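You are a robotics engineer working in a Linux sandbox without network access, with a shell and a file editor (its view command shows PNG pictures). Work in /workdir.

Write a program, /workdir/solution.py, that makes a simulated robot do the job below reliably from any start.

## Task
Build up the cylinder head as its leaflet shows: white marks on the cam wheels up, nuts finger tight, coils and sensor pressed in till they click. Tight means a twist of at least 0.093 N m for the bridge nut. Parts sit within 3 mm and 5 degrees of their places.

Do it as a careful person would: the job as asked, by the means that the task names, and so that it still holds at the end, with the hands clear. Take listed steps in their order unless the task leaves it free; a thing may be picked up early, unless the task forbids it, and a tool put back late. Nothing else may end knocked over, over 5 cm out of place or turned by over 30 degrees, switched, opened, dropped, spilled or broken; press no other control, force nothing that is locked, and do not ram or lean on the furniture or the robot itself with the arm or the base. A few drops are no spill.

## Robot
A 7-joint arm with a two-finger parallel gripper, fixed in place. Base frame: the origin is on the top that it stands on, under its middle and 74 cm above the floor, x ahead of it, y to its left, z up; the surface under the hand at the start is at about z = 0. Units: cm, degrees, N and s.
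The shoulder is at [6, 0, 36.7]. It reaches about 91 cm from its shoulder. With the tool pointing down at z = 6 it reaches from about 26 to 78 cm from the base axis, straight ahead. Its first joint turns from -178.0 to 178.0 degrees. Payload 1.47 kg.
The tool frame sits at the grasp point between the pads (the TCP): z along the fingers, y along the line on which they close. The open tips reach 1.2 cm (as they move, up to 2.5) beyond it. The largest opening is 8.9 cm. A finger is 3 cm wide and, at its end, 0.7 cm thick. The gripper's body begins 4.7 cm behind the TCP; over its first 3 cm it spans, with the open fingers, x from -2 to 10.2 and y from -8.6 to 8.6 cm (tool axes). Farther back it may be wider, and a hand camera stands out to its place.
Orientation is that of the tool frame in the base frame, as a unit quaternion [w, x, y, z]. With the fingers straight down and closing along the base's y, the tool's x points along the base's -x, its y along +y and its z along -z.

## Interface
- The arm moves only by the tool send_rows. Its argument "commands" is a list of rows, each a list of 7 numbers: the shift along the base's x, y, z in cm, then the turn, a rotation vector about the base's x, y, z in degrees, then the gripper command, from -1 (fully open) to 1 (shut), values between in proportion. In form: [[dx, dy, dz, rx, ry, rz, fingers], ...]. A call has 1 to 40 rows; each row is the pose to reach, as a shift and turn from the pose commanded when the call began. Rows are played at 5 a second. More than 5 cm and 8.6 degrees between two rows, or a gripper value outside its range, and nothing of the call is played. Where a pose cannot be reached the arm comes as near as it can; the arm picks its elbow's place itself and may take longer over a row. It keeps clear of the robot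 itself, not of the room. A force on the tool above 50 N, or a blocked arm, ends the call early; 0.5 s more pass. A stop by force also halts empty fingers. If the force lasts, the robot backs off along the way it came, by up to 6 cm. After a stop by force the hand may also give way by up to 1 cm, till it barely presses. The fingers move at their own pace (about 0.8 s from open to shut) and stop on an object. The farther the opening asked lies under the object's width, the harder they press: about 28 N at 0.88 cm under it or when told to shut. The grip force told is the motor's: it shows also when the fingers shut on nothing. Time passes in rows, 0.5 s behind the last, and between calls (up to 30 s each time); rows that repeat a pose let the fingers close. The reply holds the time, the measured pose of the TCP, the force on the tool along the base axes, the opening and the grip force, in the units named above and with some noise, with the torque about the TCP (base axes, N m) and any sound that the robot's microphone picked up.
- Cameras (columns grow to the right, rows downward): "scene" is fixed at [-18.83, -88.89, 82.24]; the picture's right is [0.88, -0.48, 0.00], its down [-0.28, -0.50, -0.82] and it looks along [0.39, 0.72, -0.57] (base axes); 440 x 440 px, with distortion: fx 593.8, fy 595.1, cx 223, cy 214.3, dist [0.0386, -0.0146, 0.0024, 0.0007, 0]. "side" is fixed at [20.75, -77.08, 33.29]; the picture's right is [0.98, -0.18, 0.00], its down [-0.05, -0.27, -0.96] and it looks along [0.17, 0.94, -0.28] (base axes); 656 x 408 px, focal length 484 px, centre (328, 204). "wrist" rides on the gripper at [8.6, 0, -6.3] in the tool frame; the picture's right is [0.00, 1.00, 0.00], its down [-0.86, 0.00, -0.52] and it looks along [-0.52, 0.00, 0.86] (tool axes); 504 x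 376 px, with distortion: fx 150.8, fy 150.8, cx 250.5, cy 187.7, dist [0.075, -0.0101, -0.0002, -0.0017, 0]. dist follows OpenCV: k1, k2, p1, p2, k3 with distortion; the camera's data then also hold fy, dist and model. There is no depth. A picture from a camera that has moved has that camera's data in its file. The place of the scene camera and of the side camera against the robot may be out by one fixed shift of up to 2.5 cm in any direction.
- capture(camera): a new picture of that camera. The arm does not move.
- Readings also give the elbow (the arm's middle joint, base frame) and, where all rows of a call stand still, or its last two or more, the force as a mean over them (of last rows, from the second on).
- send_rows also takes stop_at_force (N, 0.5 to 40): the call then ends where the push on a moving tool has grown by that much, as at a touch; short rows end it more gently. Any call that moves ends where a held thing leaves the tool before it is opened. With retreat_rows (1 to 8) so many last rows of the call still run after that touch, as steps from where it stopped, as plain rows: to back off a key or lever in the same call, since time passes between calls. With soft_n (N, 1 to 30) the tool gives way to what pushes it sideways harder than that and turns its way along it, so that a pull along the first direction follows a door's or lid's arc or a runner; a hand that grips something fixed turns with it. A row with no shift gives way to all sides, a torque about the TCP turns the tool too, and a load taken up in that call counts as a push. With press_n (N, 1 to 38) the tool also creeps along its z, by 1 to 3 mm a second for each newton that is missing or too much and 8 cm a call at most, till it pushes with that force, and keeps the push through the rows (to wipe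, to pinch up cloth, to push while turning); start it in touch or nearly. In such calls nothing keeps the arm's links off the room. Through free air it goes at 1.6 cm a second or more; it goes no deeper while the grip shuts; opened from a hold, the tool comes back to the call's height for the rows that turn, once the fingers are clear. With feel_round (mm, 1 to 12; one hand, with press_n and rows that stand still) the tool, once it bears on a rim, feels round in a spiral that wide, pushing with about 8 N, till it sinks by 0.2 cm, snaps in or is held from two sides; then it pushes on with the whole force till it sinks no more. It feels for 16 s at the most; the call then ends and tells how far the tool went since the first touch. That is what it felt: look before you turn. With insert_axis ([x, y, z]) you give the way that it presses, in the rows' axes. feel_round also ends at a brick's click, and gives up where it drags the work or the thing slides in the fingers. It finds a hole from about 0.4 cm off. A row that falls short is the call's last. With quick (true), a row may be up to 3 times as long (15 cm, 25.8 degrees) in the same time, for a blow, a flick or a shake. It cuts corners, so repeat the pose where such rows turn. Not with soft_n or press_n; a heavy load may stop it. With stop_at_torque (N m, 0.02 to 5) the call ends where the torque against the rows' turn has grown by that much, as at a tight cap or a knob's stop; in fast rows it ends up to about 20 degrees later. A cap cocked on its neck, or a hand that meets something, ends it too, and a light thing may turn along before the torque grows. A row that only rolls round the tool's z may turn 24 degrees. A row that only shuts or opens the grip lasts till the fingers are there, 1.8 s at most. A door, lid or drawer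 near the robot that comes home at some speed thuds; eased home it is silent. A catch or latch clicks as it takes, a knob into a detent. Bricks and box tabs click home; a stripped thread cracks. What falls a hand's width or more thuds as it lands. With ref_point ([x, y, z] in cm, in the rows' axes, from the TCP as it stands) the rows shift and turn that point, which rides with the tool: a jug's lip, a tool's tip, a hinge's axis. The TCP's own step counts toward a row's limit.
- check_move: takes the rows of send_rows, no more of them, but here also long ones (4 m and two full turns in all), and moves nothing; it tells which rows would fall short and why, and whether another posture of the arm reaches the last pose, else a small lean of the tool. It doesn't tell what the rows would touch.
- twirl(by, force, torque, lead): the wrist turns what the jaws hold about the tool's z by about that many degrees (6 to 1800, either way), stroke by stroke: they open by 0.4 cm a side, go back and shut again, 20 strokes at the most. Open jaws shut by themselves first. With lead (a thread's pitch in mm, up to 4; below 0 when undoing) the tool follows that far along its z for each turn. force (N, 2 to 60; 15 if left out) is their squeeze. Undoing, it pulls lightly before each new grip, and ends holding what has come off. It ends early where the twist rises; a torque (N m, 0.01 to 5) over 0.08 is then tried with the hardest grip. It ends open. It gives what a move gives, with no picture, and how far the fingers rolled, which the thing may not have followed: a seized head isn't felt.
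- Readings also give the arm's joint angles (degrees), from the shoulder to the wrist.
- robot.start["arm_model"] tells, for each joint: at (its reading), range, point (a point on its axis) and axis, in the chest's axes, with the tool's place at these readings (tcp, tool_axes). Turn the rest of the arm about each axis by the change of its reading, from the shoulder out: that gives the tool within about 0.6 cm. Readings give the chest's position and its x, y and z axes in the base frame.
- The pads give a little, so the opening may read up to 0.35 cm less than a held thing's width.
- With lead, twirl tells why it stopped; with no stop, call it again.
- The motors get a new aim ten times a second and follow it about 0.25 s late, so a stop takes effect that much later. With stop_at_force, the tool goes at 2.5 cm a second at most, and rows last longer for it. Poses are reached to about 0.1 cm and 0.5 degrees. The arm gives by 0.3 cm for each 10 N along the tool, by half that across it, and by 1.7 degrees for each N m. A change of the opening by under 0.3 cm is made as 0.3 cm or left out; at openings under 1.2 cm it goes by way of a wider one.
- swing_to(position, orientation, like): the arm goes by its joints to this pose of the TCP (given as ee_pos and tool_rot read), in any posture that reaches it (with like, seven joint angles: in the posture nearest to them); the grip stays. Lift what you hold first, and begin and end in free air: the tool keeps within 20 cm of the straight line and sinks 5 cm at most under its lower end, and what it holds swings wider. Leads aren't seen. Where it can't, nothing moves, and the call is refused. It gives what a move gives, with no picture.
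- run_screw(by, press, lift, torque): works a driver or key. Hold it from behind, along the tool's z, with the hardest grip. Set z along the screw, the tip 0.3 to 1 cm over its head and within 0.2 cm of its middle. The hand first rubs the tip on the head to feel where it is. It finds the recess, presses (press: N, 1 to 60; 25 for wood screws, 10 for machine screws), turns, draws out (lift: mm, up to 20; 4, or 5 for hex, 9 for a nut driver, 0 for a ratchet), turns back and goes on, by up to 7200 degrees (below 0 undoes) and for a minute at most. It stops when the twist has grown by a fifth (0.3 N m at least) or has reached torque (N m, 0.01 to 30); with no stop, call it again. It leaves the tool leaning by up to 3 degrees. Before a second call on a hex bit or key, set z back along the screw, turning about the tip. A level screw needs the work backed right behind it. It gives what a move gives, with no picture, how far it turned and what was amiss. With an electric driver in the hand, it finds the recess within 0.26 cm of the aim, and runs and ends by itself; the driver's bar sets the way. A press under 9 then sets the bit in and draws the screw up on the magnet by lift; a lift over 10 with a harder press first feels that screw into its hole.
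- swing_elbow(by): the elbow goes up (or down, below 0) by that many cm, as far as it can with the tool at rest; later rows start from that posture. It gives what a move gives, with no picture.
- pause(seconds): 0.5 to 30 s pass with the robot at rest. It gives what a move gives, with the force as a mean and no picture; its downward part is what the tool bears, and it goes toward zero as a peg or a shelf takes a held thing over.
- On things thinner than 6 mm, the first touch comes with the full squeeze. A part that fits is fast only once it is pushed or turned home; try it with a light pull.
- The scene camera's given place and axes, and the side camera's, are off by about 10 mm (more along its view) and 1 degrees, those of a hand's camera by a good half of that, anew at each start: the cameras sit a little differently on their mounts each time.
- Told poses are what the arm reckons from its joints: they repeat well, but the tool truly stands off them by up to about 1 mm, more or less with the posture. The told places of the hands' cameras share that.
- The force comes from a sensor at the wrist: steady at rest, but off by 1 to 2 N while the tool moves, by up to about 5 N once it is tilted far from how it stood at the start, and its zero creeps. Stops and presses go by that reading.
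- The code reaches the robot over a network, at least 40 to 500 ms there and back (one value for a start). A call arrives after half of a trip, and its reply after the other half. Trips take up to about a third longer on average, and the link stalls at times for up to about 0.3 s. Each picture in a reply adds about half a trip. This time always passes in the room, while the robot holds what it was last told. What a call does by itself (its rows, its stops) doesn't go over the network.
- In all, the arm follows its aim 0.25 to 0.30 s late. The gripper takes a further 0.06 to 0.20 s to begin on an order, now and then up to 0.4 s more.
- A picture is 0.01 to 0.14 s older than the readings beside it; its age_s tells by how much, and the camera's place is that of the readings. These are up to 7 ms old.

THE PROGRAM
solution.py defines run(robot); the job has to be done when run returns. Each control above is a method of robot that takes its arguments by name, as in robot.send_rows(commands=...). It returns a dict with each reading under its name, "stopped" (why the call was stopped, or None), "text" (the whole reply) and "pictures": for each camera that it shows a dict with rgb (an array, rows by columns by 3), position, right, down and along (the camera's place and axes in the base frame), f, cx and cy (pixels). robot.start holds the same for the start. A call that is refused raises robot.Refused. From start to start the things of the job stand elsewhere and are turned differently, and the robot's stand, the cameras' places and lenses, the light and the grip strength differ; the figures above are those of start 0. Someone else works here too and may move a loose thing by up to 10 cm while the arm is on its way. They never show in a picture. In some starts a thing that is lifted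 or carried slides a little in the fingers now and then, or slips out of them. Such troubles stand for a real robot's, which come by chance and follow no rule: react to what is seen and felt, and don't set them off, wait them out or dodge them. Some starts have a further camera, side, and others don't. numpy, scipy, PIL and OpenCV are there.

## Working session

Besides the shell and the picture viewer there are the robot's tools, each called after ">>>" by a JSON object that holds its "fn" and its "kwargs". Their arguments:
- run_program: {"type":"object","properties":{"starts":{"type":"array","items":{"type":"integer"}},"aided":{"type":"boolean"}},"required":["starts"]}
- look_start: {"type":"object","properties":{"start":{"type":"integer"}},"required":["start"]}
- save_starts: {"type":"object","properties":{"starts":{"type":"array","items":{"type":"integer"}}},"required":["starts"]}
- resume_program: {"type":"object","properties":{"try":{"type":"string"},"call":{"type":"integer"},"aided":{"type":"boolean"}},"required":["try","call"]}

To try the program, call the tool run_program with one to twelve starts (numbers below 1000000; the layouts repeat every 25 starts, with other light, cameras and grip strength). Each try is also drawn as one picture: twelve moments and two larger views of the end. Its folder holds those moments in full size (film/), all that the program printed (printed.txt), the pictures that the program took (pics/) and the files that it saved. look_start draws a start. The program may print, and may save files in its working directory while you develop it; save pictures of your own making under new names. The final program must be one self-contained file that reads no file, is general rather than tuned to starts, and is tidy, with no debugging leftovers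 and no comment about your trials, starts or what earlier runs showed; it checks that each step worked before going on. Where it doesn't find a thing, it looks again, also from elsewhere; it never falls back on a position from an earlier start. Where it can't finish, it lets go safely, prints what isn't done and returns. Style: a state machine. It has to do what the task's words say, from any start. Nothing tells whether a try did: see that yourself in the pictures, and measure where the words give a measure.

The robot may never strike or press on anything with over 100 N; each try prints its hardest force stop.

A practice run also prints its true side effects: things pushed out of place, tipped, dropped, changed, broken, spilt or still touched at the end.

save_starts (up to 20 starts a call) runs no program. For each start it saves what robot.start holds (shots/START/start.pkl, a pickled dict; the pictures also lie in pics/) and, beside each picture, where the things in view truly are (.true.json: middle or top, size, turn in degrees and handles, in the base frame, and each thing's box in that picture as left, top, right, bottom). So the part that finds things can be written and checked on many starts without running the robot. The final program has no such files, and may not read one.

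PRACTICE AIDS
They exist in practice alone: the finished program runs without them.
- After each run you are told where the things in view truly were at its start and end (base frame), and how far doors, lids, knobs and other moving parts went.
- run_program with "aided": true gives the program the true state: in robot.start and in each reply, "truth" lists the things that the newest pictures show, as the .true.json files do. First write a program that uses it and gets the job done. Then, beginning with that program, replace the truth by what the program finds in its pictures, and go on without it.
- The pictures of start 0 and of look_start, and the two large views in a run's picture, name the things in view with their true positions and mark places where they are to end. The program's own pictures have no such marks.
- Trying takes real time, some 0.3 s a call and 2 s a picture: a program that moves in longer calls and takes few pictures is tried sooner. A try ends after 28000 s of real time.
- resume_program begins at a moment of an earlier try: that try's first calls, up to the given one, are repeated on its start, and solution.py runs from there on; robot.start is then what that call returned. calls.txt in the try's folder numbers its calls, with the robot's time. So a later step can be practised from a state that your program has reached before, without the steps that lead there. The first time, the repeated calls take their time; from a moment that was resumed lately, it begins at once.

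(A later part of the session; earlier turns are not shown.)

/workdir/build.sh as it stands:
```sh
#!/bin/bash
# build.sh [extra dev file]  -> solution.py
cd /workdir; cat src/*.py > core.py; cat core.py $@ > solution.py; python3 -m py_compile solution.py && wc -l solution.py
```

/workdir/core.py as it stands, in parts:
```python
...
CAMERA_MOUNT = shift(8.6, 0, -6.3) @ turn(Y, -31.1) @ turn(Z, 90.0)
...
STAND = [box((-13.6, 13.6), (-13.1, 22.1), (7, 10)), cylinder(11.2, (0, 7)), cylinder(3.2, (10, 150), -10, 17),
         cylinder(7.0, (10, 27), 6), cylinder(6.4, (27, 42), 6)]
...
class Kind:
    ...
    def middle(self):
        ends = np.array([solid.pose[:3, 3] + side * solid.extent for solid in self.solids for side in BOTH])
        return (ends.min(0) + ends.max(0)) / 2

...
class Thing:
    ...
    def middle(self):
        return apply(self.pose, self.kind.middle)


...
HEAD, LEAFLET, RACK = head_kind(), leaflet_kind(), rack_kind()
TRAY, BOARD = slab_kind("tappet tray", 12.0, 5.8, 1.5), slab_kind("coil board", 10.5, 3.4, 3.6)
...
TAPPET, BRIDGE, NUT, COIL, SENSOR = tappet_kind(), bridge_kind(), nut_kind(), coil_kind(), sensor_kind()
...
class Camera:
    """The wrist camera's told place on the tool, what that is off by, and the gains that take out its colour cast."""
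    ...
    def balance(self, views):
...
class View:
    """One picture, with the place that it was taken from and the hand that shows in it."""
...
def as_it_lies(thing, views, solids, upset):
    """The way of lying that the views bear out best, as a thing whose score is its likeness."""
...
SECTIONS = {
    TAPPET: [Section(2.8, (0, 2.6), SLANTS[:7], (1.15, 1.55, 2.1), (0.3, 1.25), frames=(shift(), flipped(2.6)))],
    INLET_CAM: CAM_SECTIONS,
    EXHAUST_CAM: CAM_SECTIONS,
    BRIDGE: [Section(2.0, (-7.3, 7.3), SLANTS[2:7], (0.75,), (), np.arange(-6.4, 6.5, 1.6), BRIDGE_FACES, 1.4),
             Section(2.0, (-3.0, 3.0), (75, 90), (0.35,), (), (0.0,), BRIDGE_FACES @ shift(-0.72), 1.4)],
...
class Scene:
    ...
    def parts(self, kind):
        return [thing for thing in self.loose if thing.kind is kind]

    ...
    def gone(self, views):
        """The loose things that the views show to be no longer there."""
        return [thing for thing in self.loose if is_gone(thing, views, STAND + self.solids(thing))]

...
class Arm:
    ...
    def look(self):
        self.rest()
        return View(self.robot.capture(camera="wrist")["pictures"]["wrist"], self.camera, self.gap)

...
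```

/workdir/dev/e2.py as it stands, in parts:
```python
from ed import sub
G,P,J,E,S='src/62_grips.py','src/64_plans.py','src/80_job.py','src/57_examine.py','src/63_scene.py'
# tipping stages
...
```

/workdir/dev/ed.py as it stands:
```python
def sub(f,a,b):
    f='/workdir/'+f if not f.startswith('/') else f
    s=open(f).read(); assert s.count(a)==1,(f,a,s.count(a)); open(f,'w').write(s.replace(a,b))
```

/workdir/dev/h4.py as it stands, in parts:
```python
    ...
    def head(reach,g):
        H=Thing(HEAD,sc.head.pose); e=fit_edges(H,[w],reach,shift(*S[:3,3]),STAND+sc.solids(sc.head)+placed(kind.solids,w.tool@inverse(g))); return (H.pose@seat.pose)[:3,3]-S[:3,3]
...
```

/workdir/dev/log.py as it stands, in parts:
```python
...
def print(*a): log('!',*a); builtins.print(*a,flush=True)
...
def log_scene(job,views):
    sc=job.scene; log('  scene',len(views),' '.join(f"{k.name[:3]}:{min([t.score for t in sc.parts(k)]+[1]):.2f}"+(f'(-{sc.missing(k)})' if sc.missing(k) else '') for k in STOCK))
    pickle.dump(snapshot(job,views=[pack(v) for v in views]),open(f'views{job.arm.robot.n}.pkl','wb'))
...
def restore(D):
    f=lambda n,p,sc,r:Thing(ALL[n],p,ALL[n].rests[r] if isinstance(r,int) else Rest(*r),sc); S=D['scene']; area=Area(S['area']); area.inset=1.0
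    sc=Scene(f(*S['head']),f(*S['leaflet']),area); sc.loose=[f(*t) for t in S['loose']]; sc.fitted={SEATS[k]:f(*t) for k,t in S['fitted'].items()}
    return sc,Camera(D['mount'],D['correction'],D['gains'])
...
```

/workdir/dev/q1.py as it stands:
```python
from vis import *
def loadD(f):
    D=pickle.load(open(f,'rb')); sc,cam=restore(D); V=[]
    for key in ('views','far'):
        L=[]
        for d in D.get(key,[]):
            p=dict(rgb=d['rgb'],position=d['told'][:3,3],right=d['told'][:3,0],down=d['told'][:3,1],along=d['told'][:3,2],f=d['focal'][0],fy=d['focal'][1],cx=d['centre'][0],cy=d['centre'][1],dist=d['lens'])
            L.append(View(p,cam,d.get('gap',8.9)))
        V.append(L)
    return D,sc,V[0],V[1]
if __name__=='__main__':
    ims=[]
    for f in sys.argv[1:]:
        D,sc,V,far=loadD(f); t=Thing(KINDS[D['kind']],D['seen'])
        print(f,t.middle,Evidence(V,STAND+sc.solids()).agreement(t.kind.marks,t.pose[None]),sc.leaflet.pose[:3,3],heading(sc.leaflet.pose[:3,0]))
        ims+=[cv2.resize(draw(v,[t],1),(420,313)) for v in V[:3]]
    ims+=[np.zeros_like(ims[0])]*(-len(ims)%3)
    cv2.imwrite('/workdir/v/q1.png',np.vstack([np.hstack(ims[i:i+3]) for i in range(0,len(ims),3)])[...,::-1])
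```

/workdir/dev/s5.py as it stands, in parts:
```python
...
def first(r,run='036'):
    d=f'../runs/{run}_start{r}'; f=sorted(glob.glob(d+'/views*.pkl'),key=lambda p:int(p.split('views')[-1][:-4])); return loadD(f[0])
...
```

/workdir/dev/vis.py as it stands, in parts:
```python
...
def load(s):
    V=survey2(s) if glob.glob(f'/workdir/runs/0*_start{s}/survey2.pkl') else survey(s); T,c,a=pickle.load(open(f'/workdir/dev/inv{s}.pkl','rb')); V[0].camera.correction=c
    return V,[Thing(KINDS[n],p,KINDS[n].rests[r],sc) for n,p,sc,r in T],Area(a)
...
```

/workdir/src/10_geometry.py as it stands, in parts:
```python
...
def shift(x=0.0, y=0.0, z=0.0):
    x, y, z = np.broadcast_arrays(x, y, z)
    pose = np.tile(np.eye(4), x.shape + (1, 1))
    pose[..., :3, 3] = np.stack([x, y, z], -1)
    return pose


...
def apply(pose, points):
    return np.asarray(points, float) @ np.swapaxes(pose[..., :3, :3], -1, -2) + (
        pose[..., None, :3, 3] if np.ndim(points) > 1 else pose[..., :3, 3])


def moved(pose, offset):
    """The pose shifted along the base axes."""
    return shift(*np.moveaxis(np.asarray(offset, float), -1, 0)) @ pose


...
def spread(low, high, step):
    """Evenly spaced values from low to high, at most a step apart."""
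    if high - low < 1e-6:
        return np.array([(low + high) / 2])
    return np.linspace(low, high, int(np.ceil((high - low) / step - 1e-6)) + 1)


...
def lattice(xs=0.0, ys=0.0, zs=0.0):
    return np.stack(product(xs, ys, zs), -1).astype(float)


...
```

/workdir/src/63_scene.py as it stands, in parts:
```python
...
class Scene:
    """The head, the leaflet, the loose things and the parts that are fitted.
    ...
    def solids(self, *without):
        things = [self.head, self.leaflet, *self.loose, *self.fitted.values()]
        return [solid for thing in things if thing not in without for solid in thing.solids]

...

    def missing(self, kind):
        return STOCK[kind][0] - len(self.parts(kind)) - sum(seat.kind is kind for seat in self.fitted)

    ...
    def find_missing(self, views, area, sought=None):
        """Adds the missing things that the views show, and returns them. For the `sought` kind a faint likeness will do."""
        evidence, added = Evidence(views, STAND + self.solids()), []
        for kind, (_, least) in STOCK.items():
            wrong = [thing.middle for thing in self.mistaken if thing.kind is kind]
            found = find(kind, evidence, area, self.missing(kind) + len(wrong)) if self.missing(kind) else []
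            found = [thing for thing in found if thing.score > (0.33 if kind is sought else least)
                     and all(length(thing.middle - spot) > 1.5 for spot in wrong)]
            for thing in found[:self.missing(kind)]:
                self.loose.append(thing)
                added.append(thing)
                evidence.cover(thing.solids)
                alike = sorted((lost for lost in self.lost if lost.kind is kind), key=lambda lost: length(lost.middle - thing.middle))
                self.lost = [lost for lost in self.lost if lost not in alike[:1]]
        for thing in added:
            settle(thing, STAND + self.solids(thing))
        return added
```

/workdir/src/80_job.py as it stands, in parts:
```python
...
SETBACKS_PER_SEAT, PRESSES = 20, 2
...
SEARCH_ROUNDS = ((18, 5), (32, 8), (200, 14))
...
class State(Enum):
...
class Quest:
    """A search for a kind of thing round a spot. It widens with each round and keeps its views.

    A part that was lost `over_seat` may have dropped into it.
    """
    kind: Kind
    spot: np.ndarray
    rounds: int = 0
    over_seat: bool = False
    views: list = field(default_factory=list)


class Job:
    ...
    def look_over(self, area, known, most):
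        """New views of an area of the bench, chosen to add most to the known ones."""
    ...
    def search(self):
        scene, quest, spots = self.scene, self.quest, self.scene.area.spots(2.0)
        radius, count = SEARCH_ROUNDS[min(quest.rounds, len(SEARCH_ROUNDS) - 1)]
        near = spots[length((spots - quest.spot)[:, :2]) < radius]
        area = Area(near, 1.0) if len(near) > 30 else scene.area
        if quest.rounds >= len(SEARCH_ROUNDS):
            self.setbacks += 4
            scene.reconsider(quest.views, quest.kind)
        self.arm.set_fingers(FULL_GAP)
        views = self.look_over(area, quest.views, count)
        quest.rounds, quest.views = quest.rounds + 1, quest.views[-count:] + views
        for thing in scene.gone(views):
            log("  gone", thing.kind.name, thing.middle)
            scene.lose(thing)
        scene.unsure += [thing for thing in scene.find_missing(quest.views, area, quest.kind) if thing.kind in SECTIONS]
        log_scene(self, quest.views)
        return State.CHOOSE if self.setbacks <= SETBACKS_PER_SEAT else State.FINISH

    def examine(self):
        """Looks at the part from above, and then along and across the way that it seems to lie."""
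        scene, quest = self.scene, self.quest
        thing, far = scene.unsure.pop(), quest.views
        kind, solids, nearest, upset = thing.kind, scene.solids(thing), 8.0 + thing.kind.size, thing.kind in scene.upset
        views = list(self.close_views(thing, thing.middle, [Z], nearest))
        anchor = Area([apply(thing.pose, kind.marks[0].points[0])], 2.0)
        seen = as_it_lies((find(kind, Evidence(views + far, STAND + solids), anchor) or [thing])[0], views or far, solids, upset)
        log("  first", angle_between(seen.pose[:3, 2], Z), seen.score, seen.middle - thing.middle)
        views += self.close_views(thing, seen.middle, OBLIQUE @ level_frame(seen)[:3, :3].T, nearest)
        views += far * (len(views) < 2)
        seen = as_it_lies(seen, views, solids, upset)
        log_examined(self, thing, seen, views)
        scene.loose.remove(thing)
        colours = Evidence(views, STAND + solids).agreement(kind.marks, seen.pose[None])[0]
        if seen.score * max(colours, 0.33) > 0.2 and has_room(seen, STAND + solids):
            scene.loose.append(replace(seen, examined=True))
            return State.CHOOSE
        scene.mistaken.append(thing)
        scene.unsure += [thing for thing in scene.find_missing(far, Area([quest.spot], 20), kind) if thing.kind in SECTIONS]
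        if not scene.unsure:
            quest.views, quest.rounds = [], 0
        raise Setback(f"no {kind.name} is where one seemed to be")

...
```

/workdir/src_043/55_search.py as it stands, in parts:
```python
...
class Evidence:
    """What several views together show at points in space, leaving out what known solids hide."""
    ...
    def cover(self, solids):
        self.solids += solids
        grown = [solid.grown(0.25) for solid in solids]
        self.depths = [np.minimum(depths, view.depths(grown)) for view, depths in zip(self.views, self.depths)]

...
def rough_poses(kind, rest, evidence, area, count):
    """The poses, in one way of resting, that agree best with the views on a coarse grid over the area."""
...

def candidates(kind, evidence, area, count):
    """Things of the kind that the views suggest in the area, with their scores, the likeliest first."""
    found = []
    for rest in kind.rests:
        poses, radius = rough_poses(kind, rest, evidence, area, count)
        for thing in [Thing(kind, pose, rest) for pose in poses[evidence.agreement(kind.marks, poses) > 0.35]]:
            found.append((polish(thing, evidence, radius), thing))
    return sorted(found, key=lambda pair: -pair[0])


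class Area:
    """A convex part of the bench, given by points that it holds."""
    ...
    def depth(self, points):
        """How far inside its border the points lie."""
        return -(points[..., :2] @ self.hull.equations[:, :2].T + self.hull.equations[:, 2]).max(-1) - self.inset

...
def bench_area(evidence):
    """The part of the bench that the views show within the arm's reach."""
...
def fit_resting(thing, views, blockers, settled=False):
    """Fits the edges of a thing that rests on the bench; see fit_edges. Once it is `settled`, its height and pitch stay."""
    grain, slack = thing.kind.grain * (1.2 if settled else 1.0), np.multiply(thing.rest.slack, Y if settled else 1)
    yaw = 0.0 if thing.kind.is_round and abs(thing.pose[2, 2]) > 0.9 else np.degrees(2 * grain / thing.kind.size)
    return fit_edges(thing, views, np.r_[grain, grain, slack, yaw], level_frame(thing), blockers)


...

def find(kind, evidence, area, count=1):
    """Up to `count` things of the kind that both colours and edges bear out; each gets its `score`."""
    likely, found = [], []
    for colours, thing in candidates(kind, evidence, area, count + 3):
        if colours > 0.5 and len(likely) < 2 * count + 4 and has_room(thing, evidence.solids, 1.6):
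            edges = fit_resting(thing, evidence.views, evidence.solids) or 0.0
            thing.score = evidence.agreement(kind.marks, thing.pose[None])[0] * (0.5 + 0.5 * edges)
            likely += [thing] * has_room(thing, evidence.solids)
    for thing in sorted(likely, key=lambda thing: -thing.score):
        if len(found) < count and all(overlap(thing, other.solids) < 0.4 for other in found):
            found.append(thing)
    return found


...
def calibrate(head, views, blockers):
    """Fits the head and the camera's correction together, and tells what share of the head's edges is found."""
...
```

```bash
cd /workdir/dev && python3 - <<'E'
from ed import sub
sub('src/55_search.py','''def candidates(kind, evidence, area, count):
    """Things of the kind that the views suggest in the area, with their scores, the likeliest first."""
    found = []
    for rest in kind.rests:
        poses, radius = rough_poses(kind, rest, evidence, area, count)
''','''def places_to_rest(kind, area, slabs):
    """Ways to rest, each with the area for it: on the bench, and on those of the slabs that reach into its area."""
    yield from ((rest, area) for rest in kind.rests)
    for slab in slabs:
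        top = apply(slab.pose, lattice(*(spread(-half, half, 1.0) for half in slab.half[:2]), slab.half[2]))
        top = top[area.depth(top) > -1.0]
        if len(top):
            yield from ((replace(rest, pose=moved(rest.pose, top[0, 2] * Z)), Area(top, 0.5)) for rest in kind.rests if not rest.enclosed)


def candidates(kind, evidence, area, count, slabs):
    """Things of the kind that the views suggest in the area, with their scores, the likeliest first."""
    found = []
    for rest, part in places_to_rest(kind, area, slabs):
        poses, radius = rough_poses(kind, rest, evidence, part, count)
''')
sub('src/55_search.py','''def find(kind, evidence, area, count=1):
    """Up to `count` things of the kind that both colours and edges bear out; each gets its `score`."""
    likely, found = [], []
    for colours, thing in candidates(kind, evidence, area, count + 3):''','''def find(kind, evidence, area, count=1, slabs=()):
    """Up to `count` things of the kind that both colours and edges bear out; each gets its `score`."""
    likely, found = [], []
    for colours, thing in candidates(kind, evidence, area, count + 3, slabs):''')
sub('src/63_scene.py','''    def missing(self, kind):''','''    def slabs_for(self, kind):
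        """The slabs that a part of the kind may have fallen on."""
        return [thing.solids[0] for thing in self.loose if thing.kind in (TRAY, BOARD) and kind in self.upset]

    def missing(self, kind):''')
sub('src/63_scene.py','''found = find(kind, evidence, area, self.missing(kind) + len(wrong)) if self.missing(kind) else []''','''found = find(kind, evidence, area, self.missing(kind) + len(wrong), self.slabs_for(kind)) if self.missing(kind) else []''')
E
cd /workdir && ./build.sh dev/log.py && cat > dev/r206.py <<'E'
from vis import *
from PIL import Image
import re
d='/workdir/runs/043_start206/pics/'
def P(n):
    p=json.load(open(f'{d}{n:03d}_wrist.json')); p['rgb']=np.array(Image.open(f'{d}{n:03d}_wrist.png').convert('RGB')); return p
ns=sorted(int(re.findall(r'(\d+)_wrist',f)[0]) for f in glob.glob(d+'*_wrist.json'))[1:]
if __name__=='__main__':
    print(ns[:30],[n for n in ns if 340<n<620])
    st=P(0); T=shift(38.29,16.89,35.64)
    cam=Camera(CAMERA_MOUNT) if 'CAMERA_MOUNT' in globals() else None
    D=pickle.load(open(sorted(glob.glob('/workdir/runs/03*_start*/views*.pkl'))[0],'rb')); cam=Camera(D['mount'])
    V=[View(P(n),cam,8.9) for n in ns[:8]]; cam.balance(V)
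    ev=Evidence(V,list(STAND)); area=bench_area(ev); L=find(LEAFLET,ev,area); ev.cover(L[0].solids); H=find(HEAD,ev,area)
    sc=Scene(H[0],L[0],area); V+=[View(P(n),cam,8.9) for n in ns[8:16]]; bl=STAND+sc.leaflet.solids
    sc.head=find(HEAD,Evidence(V,list(bl)),Area([sc.head.middle],12))[0]; print(calibrate(sc.head,V,bl))
    fit_resting(sc.leaflet,V,STAND+sc.head.solids); sc.area=bench_area(Evidence(V,STAND+sc.solids()))
    V+=[View(P(n),cam,8.9) for n in ns[16:26]]; sc.find_missing(V,sc.area)
    for t in sc.loose: print(t.kind.name,t.middle,round(t.score,2))
    f=lambda t:(t.kind.name,t.pose,t.score,(t.rest.pose,t.rest.slack,t.rest.enclosed) if t.rest else 0)
    S=dict(head=f(sc.head),leaflet=f(sc.leaflet),loose=[f(t) for t in sc.loose],fitted={},area=sc.area.hull.points[sc.area.hull.vertices])
    pickle.dump(dict(scene=S,mount=cam.mount,correction=cam.correction,gains=cam.gains),open('r206.pkl','wb'))
E
cd dev && export OMP_NUM_THREADS=1 && time python3 r206.py
```

```text
2996 solution.py
[6, 9, 13, 16, 20, 23, 27, 35, 40, 43, 47, 50, 54, 57, 61, 66, 71, 75, 79, 83, 88, 93, 96, 100, 103, 107, 114, 119, 130, 136] [344, 350, 354, 365, 370, 378, 382, 385, 388, 391, 394, 397, 400, 404, 407, 410, 413, 417, 422, 426, 429, 432, 435, 438, 441, 444, 448, 451, 454, 457, 462, 465, 473, 481, 492, 501, 510, 521, 531, 539, 547, 555, 558, 561, 564, 567, 574, 583, 591, 598, 601, 604, 607, 611, 614, 617]
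0.7416904254656552
tappet tray [ 24.46 -23.04   0.75] 0.85
coil board [ 42.48 -23.06   1.8 ] 0.85
camshaft rack [38.2  40.97  2.  ] 0.65
inlet camshaft [10.35 29.92  2.27] 0.72
exhaust camshaft [53.55 48.2   2.27] 0.73
coil [ 58.61 -23.5    1.34] 0.8
coil [43.55 -3.06  1.34] 0.75
sensor [ 35.44 -40.3    1.3 ] 0.8
bridge [18.42 46.41  1.07] 0.83
bridge [32.69 25.5   1.07] 0.83
tappet [ 14.73 -27.42   1.3 ] 0.95
tappet [42.62 10.82  1.3 ] 0.94
tappet [37.54 -8.    1.3 ] 0.94
tappet [ 30.37 -38.88   1.3 ] 0.94
tappet [ 34.07 -27.34   1.3 ] 0.93
tappet [ 34.69 -18.72   1.3 ] 0.93
tappet [43.41 18.25  1.3 ] 0.9
tappet [18.56 -8.95  1.3 ] 0.89
nut [31.08 -7.11  0.68] 0.88
nut [ 49.56 -15.24   0.68] 0.88
nut [ 15.07 -37.7    0.68] 0.88
nut [ 43.76 -42.54   0.68] 0.86
real	0m31.617s
user	0m31.072s
sys	0m0.231s
```

```bash
cd /workdir/dev && cat > r206b.py <<'E'
from r206 import *
D=pickle.load(open('r206.pkl','rb'))
for rng in ((378,391),(394,465)):
  for up in (0,1):
    sc,cam=restore(D); V=[View(P(n),cam,8.9) for n in ns if rng[0]<=n<=rng[1]]
    T=sc.parts(TAPPET); gone=sc.gone(V); print('gone',[(t.kind.name,t.middle) for t in gone])
    sc.loose=[t for t in sc.loose if t not in gone]
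    if up: sc.upset.add(TAPPET)
    ev=Evidence(V,STAND+sc.solids()); t0=time.time()
    print(rng,up,[(t.middle,round(t.score,2)) for t in find(TAPPET,ev,Area([[38,-22,0]],18),3,sc.slabs_for(TAPPET))],time.time()-t0)
    sc.upset.add(NUT)
    print('  nut',[(t.middle,round(t.score,2)) for t in find(NUT,ev,Area([[38,-22,0]],18),3,sc.slabs_for(NUT))])
E
export OMP_NUM_THREADS=1; python3 r206b.py
```

```text
gone [('tappet', array([ 34.07, -27.34,   1.3 ]))]
(378, 391) 0 [(array([ 52.04, -10.7 ,   1.3 ]), np.float64(0.29))] 0.24146580696105957
  nut [(array([ 42.47, -29.83,   4.27]), np.float64(0.74)), (array([ 42.32, -16.36,   4.27]), np.float64(0.69)), (array([ 42.45, -22.58,   4.27]), np.float64(0.65))]
gone [('tappet', array([ 34.07, -27.34,   1.3 ]))]
(378, 391) 1 [(array([ 40.7 , -25.07,   4.9 ]), np.float64(0.92)), (array([ 52.04, -10.7 ,   1.3 ]), np.float64(0.29))] 0.35420703887939453
  nut [(array([ 42.47, -29.83,   4.27]), np.float64(0.74)), (array([ 42.32, -16.36,   4.27]), np.float64(0.69)), (array([ 42.45, -22.58,   4.27]), np.float64(0.65))]
gone [('tappet', array([42.62, 10.82,  1.3 ])), ('tappet', array([43.41, 18.25,  1.3 ]))]
(394, 465) 0 [(array([ 51.62, -11.14,   1.3 ]), np.float64(0.42)), (array([ 46.95, -10.25,   1.3 ]), np.float64(0.35))] 0.8690621852874756
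  nut [(array([ 42.39, -29.97,   4.27]), np.float64(0.63)), (array([ 42.07, -22.8 ,   4.27]), np.float64(0.6)), (array([ 46.35, -23.14,   0.68]), np.float64(0.54))]
gone [('tappet', array([42.62, 10.82,  1.3 ])), ('tappet', array([43.41, 18.25,  1.3 ]))]
(394, 465) 1 [(array([ 40.67, -25.06,   4.9 ]), np.float64(0.92)), (array([ 51.62, -11.14,   1.3 ]), np.float64(0.42)), (array([ 46.95, -10.25,   1.3 ]), np.float64(0.35))] 1.2234971523284912
  nut [(array([ 42.39, -29.97,   4.27]), np.float64(0.63)), (array([ 42.07, -22.8 ,   4.27]), np.float64(0.6)), (array([ 46.35, -23.14,   0.68]), np.float64(0.54))]
```

```bash
cd /workdir/dev && python3 - <<'E'
from ed import sub
sub('src/63_scene.py','''        """The slabs that a part of the kind may have fallen on."""
        return [thing.solids[0] for thing in self.loose if thing.kind in (TRAY, BOARD) and kind in self.upset]
''','''        """The slabs on which to look for a part of the kind, once one has fallen. The board's holes would pass for nuts."""
        slabs = () if kind not in self.upset else (TRAY,) if kind is NUT else (TRAY, BOARD)
        return [thing.solids[0] for thing in self.loose if thing.kind in slabs]
''')
E
cd /workdir && ./build.sh dev/log.py && cd dev && cat > s4.py <<'E'
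from q1 import *
part=int(sys.argv[1])
dirs=sorted(glob.glob('../runs/03[2356]_start*'))[part::4]
for d in dirs:
    f=sorted(glob.glob(d+'/views*.pkl'),key=lambda p:int(p.split('views')[-1][:-4]))
    if not f or int(f[0].split('views')[-1][:-4])>130: continue
    D,sc,V,_=loadD(f[0]); sc.upset={TAPPET,NUT,BRIDGE,SENSOR,COIL}; ev=Evidence(V,STAND+sc.solids()); out=[]
    for k in (TAPPET,NUT,BRIDGE,SENSOR,COIL):
        for t in find(k,ev,sc.area,2,sc.slabs_for(k)):
            if t.score>.3: out.append(f'{k.name[:3]}{t.score:.2f}z{t.middle[2]:.1f}')
    print(d[-12:],*out,flush=True)
E
export OMP_NUM_THREADS=1; (python3 s4.py 0 > /tmp/a0 &  python3 s4.py 1 > /tmp/a1; wait); cat /tmp/a0 /tmp/a1
```

```text
2997 solution.py
/032_start60 tap0.48z1.3 tap0.41z2.8 nut0.58z0.7 nut0.57z0.7 bri0.32z4.7
/032_start64 tap0.48z1.3 tap0.48z2.3 nut0.55z0.7 nut0.54z0.7 coi0.31z6.8
/033_start76 tap0.42z1.3 nut0.55z0.7 nut0.51z0.7 sen0.30z3.6 coi0.35z6.8 coi0.30z6.8
/033_start80 tap0.40z2.3 nut0.59z0.7 nut0.56z0.7 bri0.46z1.1 sen0.40z2.7
/033_start84 tap0.39z2.3 nut0.57z0.7 nut0.53z0.7
036_start109 nut0.58z0.7 nut0.54z0.7 sen0.33z2.8
/036_start69 tap0.53z1.3 tap0.43z2.3 nut0.53z0.7 nut0.53z0.7
/036_start73 tap0.60z1.3 tap0.54z1.3 nut0.63z0.7 nut0.55z0.7 sen0.42z2.8 sen0.41z2.0 coi0.33z6.8
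/032_start61 nut0.53z0.7 nut0.52z0.7
/032_start65 tap0.41z1.3 tap0.35z2.3 nut0.58z0.7 nut0.56z0.7 coi0.31z6.8
/033_start77 tap0.41z2.3 tap0.38z2.3 nut0.58z0.7 nut0.53z0.7 sen0.32z3.6 coi0.33z7.8 coi0.32z7.6
/033_start81 tap0.37z1.3 tap0.32z4.9 nut0.56z0.7 nut0.53z0.7 bri0.42z1.1 coi0.33z7.6
/033_start85 tap0.38z2.8 tap0.34z4.9 nut0.59z0.7 nut0.57z0.7 bri0.32z4.7
036_start113 tap0.63z2.3 tap0.31z4.9 nut0.59z0.7 nut0.56z0.7 coi0.31z7.3
/036_start70 tap0.43z2.3 tap0.42z1.3 nut0.59z0.7 nut0.56z0.7 sen0.36z2.6 coi0.31z6.8
/036_start74 tap0.52z2.3 tap0.48z1.3 nut0.60z0.7 nut0.58z0.7 bri0.50z1.1 bri0.34z4.7 sen0.31z3.4
```

```bash
cd /workdir/dev && python3 - <<'E'
from ed import sub
sub('src/80_job.py','''    """A search for a kind of thing round a spot. It widens with each round and keeps its views.

    A part that was lost `over_seat` may have dropped into it.
    """
    kind: Kind
    spot: np.ndarray
    rounds: int = 0
    over_seat: bool = False
    views: list = field(default_factory=list)
''','''    """A search for a kind of thing round a spot. Its area widens with each round, and it keeps its views.

    A part that was lost `over_seat` may have dropped into it. `misses` are finds that a close look did not bear out.
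    """
    kind: Kind
    spot: np.ndarray
    rounds: int = 0
    over_seat: bool = False
    misses: int = 0
    area: Area = None
    views: list = field(default_factory=list)
''')
sub('src/80_job.py','''        area = Area(near, 1.0) if len(near) > 30 else scene.area
''','''        quest.area = Area(near, 1.0) if len(near) > 30 else scene.area
''')
sub('src/80_job.py','''        views = self.look_over(area, quest.views, count)
''','''        views = self.look_over(quest.area, quest.views, count)
''')
sub('src/80_job.py','''        scene.unsure += [thing for thing in scene.find_missing(quest.views, area, quest.kind) if thing.kind in SECTIONS]
        log_scene(self, quest.views)
        return State.CHOOSE if self.setbacks <= SETBACKS_PER_SEAT else State.FINISH
''','''        self.note_finds(quest.kind)
        log_scene(self, quest.views)
        return State.CHOOSE if self.setbacks <= SETBACKS_PER_SEAT else State.FINISH

    def note_finds(self, sought):
        """Takes up what the quest's views show of the missing things; parts still need a close look."""
        found = self.scene.find_missing(self.quest.views, self.quest.area, sought)
        self.scene.unsure += [thing for thing in found if thing.kind in SECTIONS]
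''')
sub('src/80_job.py','''        seen = as_it_lies((find(kind, Evidence(views + far, STAND + solids), anchor) or [thing])[0], views or far, solids, upset)
''','''        seen = find(kind, Evidence(views + far, STAND + solids), anchor, 1, scene.slabs_for(kind)) or [thing]
        seen = as_it_lies(seen[0], views or far, solids, upset)
''')
sub('src/80_job.py','''        scene.unsure += [thing for thing in scene.find_missing(far, Area([quest.spot], 20), kind) if thing.kind in SECTIONS]
        if not scene.unsure:
            quest.views, quest.rounds = [], 0
''','''        quest.misses += 1
        if quest.misses % 2:
            self.note_finds(kind)
        if not scene.unsure:
            quest.views, quest.rounds = [], min(quest.misses // 2, len(SEARCH_ROUNDS) - 1)
''')
E
cd /workdir; grep -n "\.rest\b" src/6*.py src/7*.py | grep -v "arm.rest\|self.rest("; cat src/64_plans.py
```

```text
src/63_scene.py:37:        return Thing(replace(HEAD, solids=HEAD.solids + solids, outlines=HEAD.outlines + outlines), self.head.pose, self.head.rest)
src/64_plans.py:49:    lift = max(thing.rest.enclosed - thing.pose[2, 3], 0.0) + (2.2 if thing.kind in CAMS else 0.8)
src/64_plans.py:115:        if np.isinf(cost) and stage.rest.pose[2, 2] > pose[2, 2] + 0.1:
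src/64_plans.py:138:                    cost = max(cost, onward_cost(scene, thing, frame @ stage.rest.pose, seat, limit))
src/64_plans.py:235:    for push in () if thing.rest.enclosed else pushes(scene, thing):


# ---------------------------------------------------------------------------------------------------------
# Deciding how a part gets to its seat
# ---------------------------------------------------------------------------------------------------------

EASY_COST, STAGING_COST = 3.0, 1.5
LEANS, PUSHING_LEANS = (20.0, 35.0, 50.0), (20.0, 35.0, 50.0, 65.0, 75.0)


@dataclass
class Stage:
    """A way to put a part down: it is let go at `pose`, `height` above the bench, and settles in `rest`.

    One that is put down `on_edge` is tipped onto its face by drawing the barely opened fingers back over it.
    """
    rest: Rest
    pose: np.ndarray
    height: float
    on_edge: bool = False

    def place(self, kind, frame=np.eye(4), obstacles=()):
        return Place(kind, frame @ self.pose, list(obstacles), plays=(SNUG, SNUG) if self.on_edge else (WIDE, NARROW))


@dataclass
class Transfer:
    """Picks a part up at one place and takes it to another: its seat or, to be gripped anew, a spot on the bench."""
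    thing: Thing
    grip: Grip
    start: Place
    end: Place
    cost: float
    stage: Stage = None


@dataclass
class Push:
    """Sets the shut finger tips behind a point of a part, or on its top, and moves them on by `stroke`."""
    thing: Thing
    contact: np.ndarray
    visit: Visit
    stroke: np.ndarray
    by_top: bool


def source_place(scene, thing, *ignored, tight=False):
    """Where a part is picked up. If that is `tight`, the finger tips may brush what is next to it."""
    lift = max(thing.rest.enclosed - thing.pose[2, 3], 0.0) + (2.2 if thing.kind in CAMS else 0.8)
    return Place(thing.kind, thing.pose, [solid.grown(-0.35 * tight) for solid in scene.obstacles(thing, *ignored)], lift)


def seat_place(scene, seat, thing):
    return Place(seat.kind, moved(scene.head.pose @ seat.pose, seat.release * Z), scene.obstacles(thing),
                 seat.entry - seat.release + 1.0, seat.kind is NUT)


@lru_cache(maxsize=None)
def stages_of(kind):
    """The ways to put a part down, the ones that leave it most nearly upright first.

    Where the fingers would touch the bench first, it is put on an edge, or let go just above the bench.
    """
    stages = []
    for rest in sorted([kind.rests[0], *kind.upsets], key=lambda rest: -round(rest.pose[2, 2], 2)):
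        stages.append(Stage(rest, rest.pose, 0.0))
        for roll in {BRIDGE: (40.0, -40.0), NUT: (35.0,)}.get(kind, ()):
            pose = turn(X, roll) @ rest.pose
            foot = kind.solids[0].at(pose)
            stages.append(Stage(rest, moved(pose, (foot.extent[2] - foot.pose[2, 3]) * Z), 0.0, True))
        stages += [Stage(rest, moved(rest.pose, height * Z), height) for height in (0.5, 1.0)]
    return stages


def makeshift_stages(kind, grip):
    """Ways to put down a part that is held so that no other will do: upright, or just as it hangs from the hand."""
    for height, pose in itertools.product((0.0, 1.0, 2.5), (np.eye(4), POINTING_DOWN @ inverse(grip.tool))):
        lowest = np.min(apply(pose, kind.balls[:, :3])[:, 2] - kind.balls[:, 3])
        yield Stage(kind.rests[0], moved(pose, (height - lowest) * Z), height)


def free_spots(scene, thing, count):
    """Spots of the bench in easy reach with room for the thing and the hand, the best first."""
    spots, near = scene.area.spots(2.5), (thing.middle + scene.head.middle) / 2 * [1, 1, 0]
    radius = length(spots - SHOULDER * X)
    spots, radius = spots[(radius > 27) & (radius < 64)], radius[(radius > 27) & (radius < 64)]
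    solids = scene.obstacles(thing) + STAND
    low = np.minimum(clearance(spots[:, None] + Z, 0.0, solids, 20), scene.area.depth(spots) - 3)
    high = clearance(spots[:, None] + 10 * Z, 0.0, solids, 20)
    scores = 0.5 * np.minimum(low - thing.kind.size, 6) + 0.2 * high - length(spots - near) / 25 - np.abs(radius - 44) / 10
    return spots[low > 3.5][apart(spots[low > 3.5], scores[low > 3.5], 9.0, count)]


def staging_frames(scene, thing, stage, spot):
    """Frames on the bench, turned every way, that put the stage at the spot with room round the part."""
    kind = thing.kind
    yaws = np.arange(0.0, 360, 360 if kind.is_round and abs(stage.pose[2, 2]) > 0.99 else 45)
    frames = moved(turn(Z, heading(spot - SHOULDER) + yaws) @ shift(*-apply(stage.pose, kind.middle)[:2]), spot)
    room = ball_room(frames @ stage.pose, kind.balls, scene.obstacles(thing) + STAND)
    return frames[(room > 1.0) & (scene.area.depth(apply(frames @ stage.pose, kind.balls[:, :3])).min(-1) > 3)]


def usable(place, grips):
    """The grips with which the hand keeps above the bench at the place."""
    return [grip for grip in grips if len(place.choices(grip))]


def onward_cost(scene, thing, pose, seat, limit):
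    """What it costs to take a part on from a pose: to its seat, or else to a stage that leaves it more upright."""
    kind, obstacles = thing.kind, scene.obstacles(thing)
    start = Place(kind, pose, obstacles)
    grips = usable(start, grips_of(kind))
    cost = best_grip(start, seat, [grip for grip in grips if grip.fits], limit)[1]
    for stage in stages_of(kind):
        if np.isinf(cost) and stage.rest.pose[2, 2] > pose[2, 2] + 0.1:
            suited = usable(stage.place(kind), grips)
            for frame in staging_frames(scene, thing, stage, apply(pose, kind.middle) * [1, 1, 0])[::2] if suited else ():
                cost = min(cost, best_grip(start, stage.place(kind, frame, obstacles), suited, min(cost, limit))[1])
            cost += STAGING_COST
    return cost


def staged_transfer(scene, thing, start, grips, seat):
    """The best transfer, with one of the grips, to a place from which the part can be taken on to its seat (if any).

    Without a `start`, the part is in the hand already.
    """
    kind, obstacles, spots = thing.kind, scene.obstacles(thing), free_spots(scene, thing, 4)
    grips = usable(start, grips) if start else grips
    for stage in [*stages_of(kind), *(() if start else makeshift_stages(kind, grips[0]))]:
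        suited = usable(stage.place(kind), grips)
        for spot in spots if suited else ():
            best, limit = None, np.inf
            for frame in staging_frames(scene, thing, stage, spot):
                place = stage.place(kind, frame, obstacles)
                grip, cost = best_grip(start or place, place, suited, limit)
                if grip and seat:
                    cost = max(cost, onward_cost(scene, thing, frame @ stage.rest.pose, seat, limit))
                if cost < limit:
                    best, limit = Transfer(thing, grip, start, place, cost + STAGING_COST + 2 * stage.height, stage), cost
                if cost < EASY_COST:
                    break
            if best:
                return best
    return None


def tool_turns(leans=LEANS):
    """The tool pointing down, turned every way, upright and leaning."""
    lean, toward, roll = product(leans, np.arange(0.0, 360.0, 30.0), [0.0, 90.0, 180.0, 270.0])
    return np.r_[SPINS, turn(Z, toward) @ turn(Y, lean) @ turn(Z, roll)] @ POINTING_DOWN


def touches(scene, thing, points, stroke, turns):
    """Visits that bring the shut tips to one of the points by a thing, with room for a stroke from there.

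    The first points are the better ones.
    """
    place = Place(thing.kind, thing.pose, scene.obstacles(thing))
    corners = apply(turns, lattice(BOTH * PAD_HALF_WIDTH, BOTH * 0.7, tip_reach(0.0)))
    lowest = corners[..., 2:] < corners[..., 2:].min(1, keepdims=True) + 0.01
    tools = moved(turns, points[:, None] - (corners * lowest).sum(1) / lowest.sum(1)).reshape(-1, 4, 4)
    costs, room = np.repeat(0.1 * np.arange(len(points)), len(turns)), np.full(len(tools), 1.0)
    for share in spread(0, 1, 1.5 / length(stroke)):
        free = room > 0
        room[free] = np.minimum(room[free], hand_room(moved(tools[free], share * stroke), 0.0, place.obstacles) - 0.15)
    room[room > 0] *= hand_room(tools[room > 0], 0.0, place.own + [BENCH]) > 0.1
    for visit in place.visits(tools, 0.0, room, 12, costs):
        track = follow(visit.joints, along([visit.tool, moved(visit.tool, stroke)], 2.0))
        if track is not None and arm_room(track, place.obstacles + [BENCH]).min() > 0:
            yield visit


def holds_in_seat(scene, thing, opening):
    """Visits that put the open fingers round a fitted part; at a cam wheel, best with the camera on its outer side."""
    place, section = Place(thing.kind, thing.pose, scene.obstacles(thing)), SEATED_SECTIONS[thing.kind]
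    tools = thing.pose @ np.array([grip.tool for grip in section.grips()])
    room = np.minimum(*(hand_room(tools, gap, place.obstacles) for gap in (opening, section.width)))
    return place.visits(tools, opening, room, 10, (thing.kind in CAMS) * 1.0 * (tools[:, :3, 0] @ thing.pose[:3, 0] > 0))


def pushed(thing, contacts, offsets):
    """The poses that a thing goes through, sliding and turning, while a point of it is pushed along the bench."""
    track, steps = [np.tile(thing.pose, (len(contacts), 1, 1))], offsets / 8
    for done in range(8):
        points = contacts + done * steps
        levers = np.cross(Z, points - apply(track[-1], thing.kind.middle))
        angles = np.sum(levers * steps, -1) / (length(levers) ** 2 + (0.55 * thing.kind.size) ** 2)
        track.append(moved(circled(track[-1], points, -np.degrees(angles)), steps))
    return np.array(track)


def ease_of_gripping(thing, poses, obstacles):
    """For poses that a thing could be slid to: how much room its grips would have, and how well the arm reaches there."""
    place, grips = Place(thing.kind, thing.pose, []), grips_of(thing.kind)
    tools = inverse(thing.pose) @ np.concatenate([place.choices(grip) @ grip.tool for grip in grips])
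    tools = np.random.default_rng(0).permutation(tools)[:40]
    room = hand_room(poses[:, None] @ tools, grips[0].width + NARROW, obstacles).clip(-4, 2)
    radius = length((apply(poses, thing.kind.middle) - SHOULDER)[:, :2])
    return room.max(1) + room.mean(1) - np.maximum(26 - radius, 0) / 5 - np.maximum(radius - 66, 0) / 2


def pushes(scene, thing):
    """Ways to push the thing to where it is easier to grip, the best first.

    The finger tips go behind it. Where they have no room for that, they draw it a short way by its top.
    """
    obstacles, centres, radii = scene.obstacles(thing), apply(thing.pose, thing.kind.balls[:, :3]), thing.kind.balls[:, 3]
    ball, angle, mode = product(apart(centres, length(centres - thing.middle), 2.5, 8), np.arange(0.0, 360, 22.5), range(3))
    ways, by_top = turn(Z, angle)[:, :3, 0], mode == 2
    normals, offsets = np.where(by_top[:, None], Z, -ways), np.where(mode[:, None], 3.0, 6.0) * ways
    contacts = centres[ball] + radii[ball, None] * normals
    track = pushed(thing, contacts, offsets)
    swept = ball_room(track, thing.kind.balls, obstacles + STAND)
    allowed = np.flatnonzero((clearance((contacts + normals)[:, None], 0.0, thing.solids) > 0.7)
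                             & (swept.min(0) > np.minimum(swept[0], 0.3) - 0.3)
                             & (scene.area.depth(apply(track[-1], thing.kind.middle)) > thing.kind.size + 2))
    ease = ease_of_gripping(thing, np.r_[[thing.pose], track[-1, allowed]], obstacles)
    gains = (ease[1:] - ease[0]) * np.where(by_top[allowed], 0.4, 1.0)
    rise, back = product([-0.65, 0.0, 0.5], [0.6, 1.2, 2.0])
    for k in allowed[np.argsort(-gains)[:np.sum(gains > 0.15)]]:
        points, stroke = contacts[k] + np.outer(rise * radii[ball[k]], Z) - np.outer(back, ways[k]), offsets[k] + ways[k]
        if by_top[k]:
            points, stroke = contacts[k] + np.array([0.3 * Z - 0.25 * ways[k]]), offsets[k] - 0.6 * Z
        for visit in itertools.islice(touches(scene, thing, points, stroke, tool_turns(PUSHING_LEANS)), 1):
            yield Push(thing, contacts[k], visit, stroke, by_top[k])


def push_for(scene, thing):
    """The best push that has not been tried yet, else one that was tried only once, or None.

    Tries made before a close look at the thing do not count.
    """
    tried_once = []
    for push in () if thing.rest.enclosed else pushes(scene, thing):
        tries = sum(length(push.contact - old.contact) < 1.0 and angle_between(push.stroke, old.stroke) < 30
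                    for old in scene.pushes if old.thing.examined or not thing.examined)
        if not tries:
            return push
        tried_once += [push] * int(tries == 1)
    return next(iter(tried_once), None)


def freeing_step(scene, parts):
    """The gentlest step that gets one of the parts, or a neighbour that is in the way, out into the open; or None."""
    neighbours = [other for thing in parts for other in scene.loose
                  if other not in parts and other.kind in SECTIONS and ball_room(thing.pose, thing.kind.balls, other.solids) < 5
                  and not any(map(source_place(scene, thing).way, grips_of(thing.kind)))
                  and any(map(source_place(scene, thing, other).way, grips_of(thing.kind)))]
    transfers = (staged_transfer(scene, thing, source_place(scene, thing, tight=tight), grips_of(thing.kind), None)
                 for tight in (False, True) for thing in parts + neighbours
                 if not tight or sum(length(spot - thing.middle) < 1.5 for spot in scene.picks) < 3)
    return next(filter(None, itertools.chain(transfers, (push_for(scene, thing) for thing in parts + neighbours))), None)


def clearing_step(scene):
    """A step toward getting a part out of a place where the fitted camshafts would keep the hand from it, or None."""
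    cams = [solid for seat in SEATS if seat.kind in CAMS for solid in placed(seat.kind.solids, scene.head.pose @ seat.pose)]
    for thing in scene.loose:
        if thing.kind in SECTIONS and length(thing.middle - scene.head.middle) < 30:
            start = source_place(scene, thing)
            if not any(map(Place(thing.kind, thing.pose, start.obstacles + cams, start.lift).way, grips_of(thing.kind))):
                if step := freeing_step(scene, [thing]):
                    return step
    return None


def plan_for(scene, seat, regripping):
    """The next step toward filling the seat: a Transfer, a Push, or None.

    Once `regripping` has begun, any way straight to the seat is taken, however awkward.
    """
    grips, end = grips_of(seat.kind), seat_place(scene, seat, None)
    fitting = [grip for grip in grips if grip.fits]
    parts = sorted(scene.parts(seat.kind), key=lambda thing: abs(length(thing.middle - SHOULDER * X) - 42))
    starts, best = {thing: source_place(scene, thing) for thing in parts}, None
    for thing, start in starts.items():
        grip, cost = best_grip(start, end, fitting, best.cost if best else np.inf)
        best = Transfer(thing, grip, start, end, cost) if grip else best
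        if cost < EASY_COST:
            return best
    for thing, start in starts.items():
        if not best or best.cost > EASY_COST + STAGING_COST and not regripping:
            detour = staged_transfer(scene, thing, start, grips, end)
            best = detour if detour and (not best or detour.cost < best.cost) else best
        if best:
            return best
    return freeing_step(scene, parts)
```

```bash
cd /workdir && grep -n "note_finds\|misses\|slabs" src/*.py && ./build.sh dev/log.py && cat src/70_arm.py
```

```text
src/10_geometry.py:117:        """How many of its own lengths each ray from the eye goes till it meets the solid; infinite if it misses."""
src/55_search.py:103:def places_to_rest(kind, area, slabs):
src/55_search.py:104:    """Ways to rest, each with the area for it: on the bench, and on those of the slabs that reach into its area."""
src/55_search.py:106:    for slab in slabs:
src/55_search.py:113:def candidates(kind, evidence, area, count, slabs):
src/55_search.py:116:    for rest, part in places_to_rest(kind, area, slabs):
src/55_search.py:167:def find(kind, evidence, area, count=1, slabs=()):
src/55_search.py:170:    for colours, thing in candidates(kind, evidence, area, count + 3, slabs):
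src/63_scene.py:42:    def slabs_for(self, kind):
src/63_scene.py:43:        """The slabs on which to look for a part of the kind, once one has fallen. The board's holes would pass for nuts."""
src/63_scene.py:44:        slabs = () if kind not in self.upset else (TRAY,) if kind is NUT else (TRAY, BOARD)
src/63_scene.py:45:        return [thing.solids[0] for thing in self.loose if thing.kind in slabs]
src/63_scene.py:73:            found = find(kind, evidence, area, self.missing(kind) + len(wrong), self.slabs_for(kind)) if self.missing(kind) else []
src/80_job.py:40:    A part that was lost `over_seat` may have dropped into it. `misses` are finds that a close look did not bear out.
src/80_job.py:46:    misses: int = 0
src/80_job.py:164:        self.note_finds(quest.kind)
src/80_job.py:168:    def note_finds(self, sought):
src/80_job.py:180:        seen = find(kind, Evidence(views + far, STAND + solids), anchor, 1, scene.slabs_for(kind)) or [thing]
src/80_job.py:193:        quest.misses += 1
src/80_job.py:194:        if quest.misses % 2:
src/80_job.py:195:            self.note_finds(kind)
src/80_job.py:197:            quest.views, quest.rounds = [], min(quest.misses // 2, len(SEARCH_ROUNDS) - 1)
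3007 solution.py


# ---------------------------------------------------------------------------------------------------------
# Driving the arm
# ---------------------------------------------------------------------------------------------------------

class Setback(Exception):
    """A step did not work out; the job goes on from what is seen and felt then."""


class Refusal(Setback):
    """The robot would not make a move."""


class Arm:
    """Moves the tool to poses in the base frame and keeps the newest readings."""

    def __init__(self, robot):
        self.robot, self.trail, self.clicked = robot, [], False
        self.read(robot.start)
        self.opening = FULL_GAP if self.gap > FULL_GAP - 0.3 else self.gap
        self.camera = Camera(inverse(self.pose) @ camera_pose(robot.start["pictures"]["wrist"]))

    def read(self, reply):
        w, x, y, z = reply["tool_rot"]
        self.pose = shift(*reply["ee_pos"])
        self.pose[:3, :3] = Rotation.from_quat([x, y, z, w]).as_matrix()
        self.joints, self.force = np.array(reply["joint angles"], float), np.array(reply["ft_force"], float)
        self.torque, self.gap, self.stopped = np.array(reply["torque"], float), reply["finger_gap"], reply.get("stopped")
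        self.clicked |= bool(re.search(r"heard.*(snap|click)", reply.get("text", "")))

    def call(self, control, **arguments):
        """Runs one of the robot's controls; tells whether it ran to its end."""
        try:
            self.read(getattr(self.robot, control)(**arguments))
        except self.robot.Refused as refusal:
            raise Refusal(f"{control} was refused: {refusal}") from None
        return not self.stopped

    def rows(self, stops, step):
        """Rows that lead from the first of the stops through the others."""
        poses, first = [], stops[0]
        for start, end in zip(stops, stops[1:]):
            count = max(length(end[:3, 3] - start[:3, 3]) / step, length(turn_between(start, end)) / 8.2, 1)
            poses += list(blend(start, end, spread(0, 1, 1 / count)[1:]))
        fingers = float(np.clip(1 - self.opening / 4.46, -1, 1))
        return [[*map(float, pose[:3, 3] - first[:3, 3]), *map(float, turn_between(first, pose)), fingers] for pose in poses]

    def line(self, *stops, step=2.5, **options):
        """Goes straight from stop to stop, by `step` a row; tells whether nothing stopped it."""
        for stop in stops:
            while len(rows := self.rows([self.pose, stop], step)) > 40:
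                if not self.call("send_rows", commands=rows[:36], **options):
                    return False
            if not self.call("send_rows", commands=rows, **options):
                return False
        return True

    def sweep(self, poses, **options):
        """Goes from the first of the poses through the others in one move; tells whether nothing stopped it."""
        return self.call("send_rows", commands=self.rows(poses, 2.5), **options)

    def go(self, *stops, step=2.5):
        if not self.line(*stops, step=step):
            raise Setback(f"the arm was stopped: {self.stopped}")

    def feel(self, *stops, force=5.0, step=0.2):
        """Goes slowly through the stops till it touches something; tells whether it did."""
        return not self.line(*stops, step=step, stop_at_force=force)

    def get_to(self, target):
        """Feels its way to a pose; tells whether it got there, or at least nearly, before it touched something."""
        if self.feel(target, force=4, step=0.25):
            log("  short", self.pose[:3, 3] - target[:3, 3], self.force, self.torque)
            if length(self.pose[:3, 3] - target[:3, 3]) > 0.35:
                return False
            self.go(moved(self.pose, 0.12 * Z))
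        return True

    def press(self, force):
        """Pushes down harder and harder, till a part clicks home, the force is reached or the tool slides; then eases off.

        The arm yields sideways under the load, which would cock the part, so the tool is steered back each time.
        """
        start = self.pose
        for _ in range(22):
            off = (self.pose - start)[:3, 3]
            if self.clicked or self.force[2] > force or off[2] < -1.5:
                break
            if not self.sweep(moved(self.pose, np.outer(np.linspace(0, 1, 8), -off * [1, 1, 0] - 0.16 * Z))):
                break
            log_last = off, self.force
        log("  push", (self.pose - start)[:3, 3], self.force, self.clicked, locals().get("log_last"))
        for _ in range(4):
            if self.force[2] > 4:
                self.sweep(moved(self.pose, np.outer(np.linspace(0, 1, 8), 0.03 * self.force[2] * Z)))

    def descend(self, *stops):
        """Goes through the stops with care, and keeps the way back."""
        for stop in stops:
            self.trail.append(self.pose)
            if self.feel(stop, force=8, step=0.5):
                raise Setback(f"the hand was stopped on its way down: {self.stopped}")

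    def retreat(self):
        """Goes back up the way that was kept."""
        while self.trail:
            stop = self.trail.pop()
            self.go(stop, step=0.8 if length(stop[:3, 3] - self.pose[:3, 3]) < 5 else 2.0)

    def reaches(self, stops):
        rows = self.rows([self.pose, *stops], 4.5)
        return not self.robot.check_move(commands=rows[::-1][::len(rows) // 40 + 1][::-1]).get("would fall short")

    def stand(self, rows=1, **options):
        return self.sweep([self.pose] * (rows + 1), **options)

    def set_fingers(self, opening):
        if opening != self.opening:
            self.opening = opening
            self.stand(2)

    def rest(self, seconds=0.5):
        self.call("pause", seconds=seconds)

    def align(self, target, tolerance=0.03):
        """Goes with care to a pose in free air and takes out what the arm is off by."""
        for _ in range(3):
            if self.feel(target, force=8, step=0.3):
                raise Setback(f"the hand was stopped on its way: {self.stopped}")
            self.rest()
            if length(self.pose[:3, 3] - target[:3, 3]) < tolerance and length(turn_between(self.pose, target)) < 0.2:
                break

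    def look(self):
        self.rest()
        return View(self.robot.capture(camera="wrist")["pictures"]["wrist"], self.camera, self.gap)

    def hop(self, joints):
        tool = tool_pose(joints)
        x, y, z, w = map(float, Rotation.from_matrix(tool[:3, :3]).as_quat())
        if not self.call("swing_to", position=tool[:3, 3].tolist(), orientation=[w, x, y, z], like=joints.tolist()):
            raise Setback(f"the arm was stopped: {self.stopped}")

    def swing(self, goal, obstacles, load=NO_LOAD):
        """Goes to a posture by hops short enough that the robot keeps to the planned path; tells whether it found one."""
        barred = []
        for longest in (65, 45, 30, 30):
            path = swing_path(self.joints, goal, self.gap, load, obstacles, barred)
            if path is None:
                break
            try:
                for end in path:
                    start = self.joints
                    for share in spread(0, 1, longest / max(joint_distance(start, end), longest))[1:]:
                        self.hop(start + share * (end - start))
                return True
            except Refusal:
                barred += [np.array([self.joints, end])] * (longest < 65)
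        return False
```

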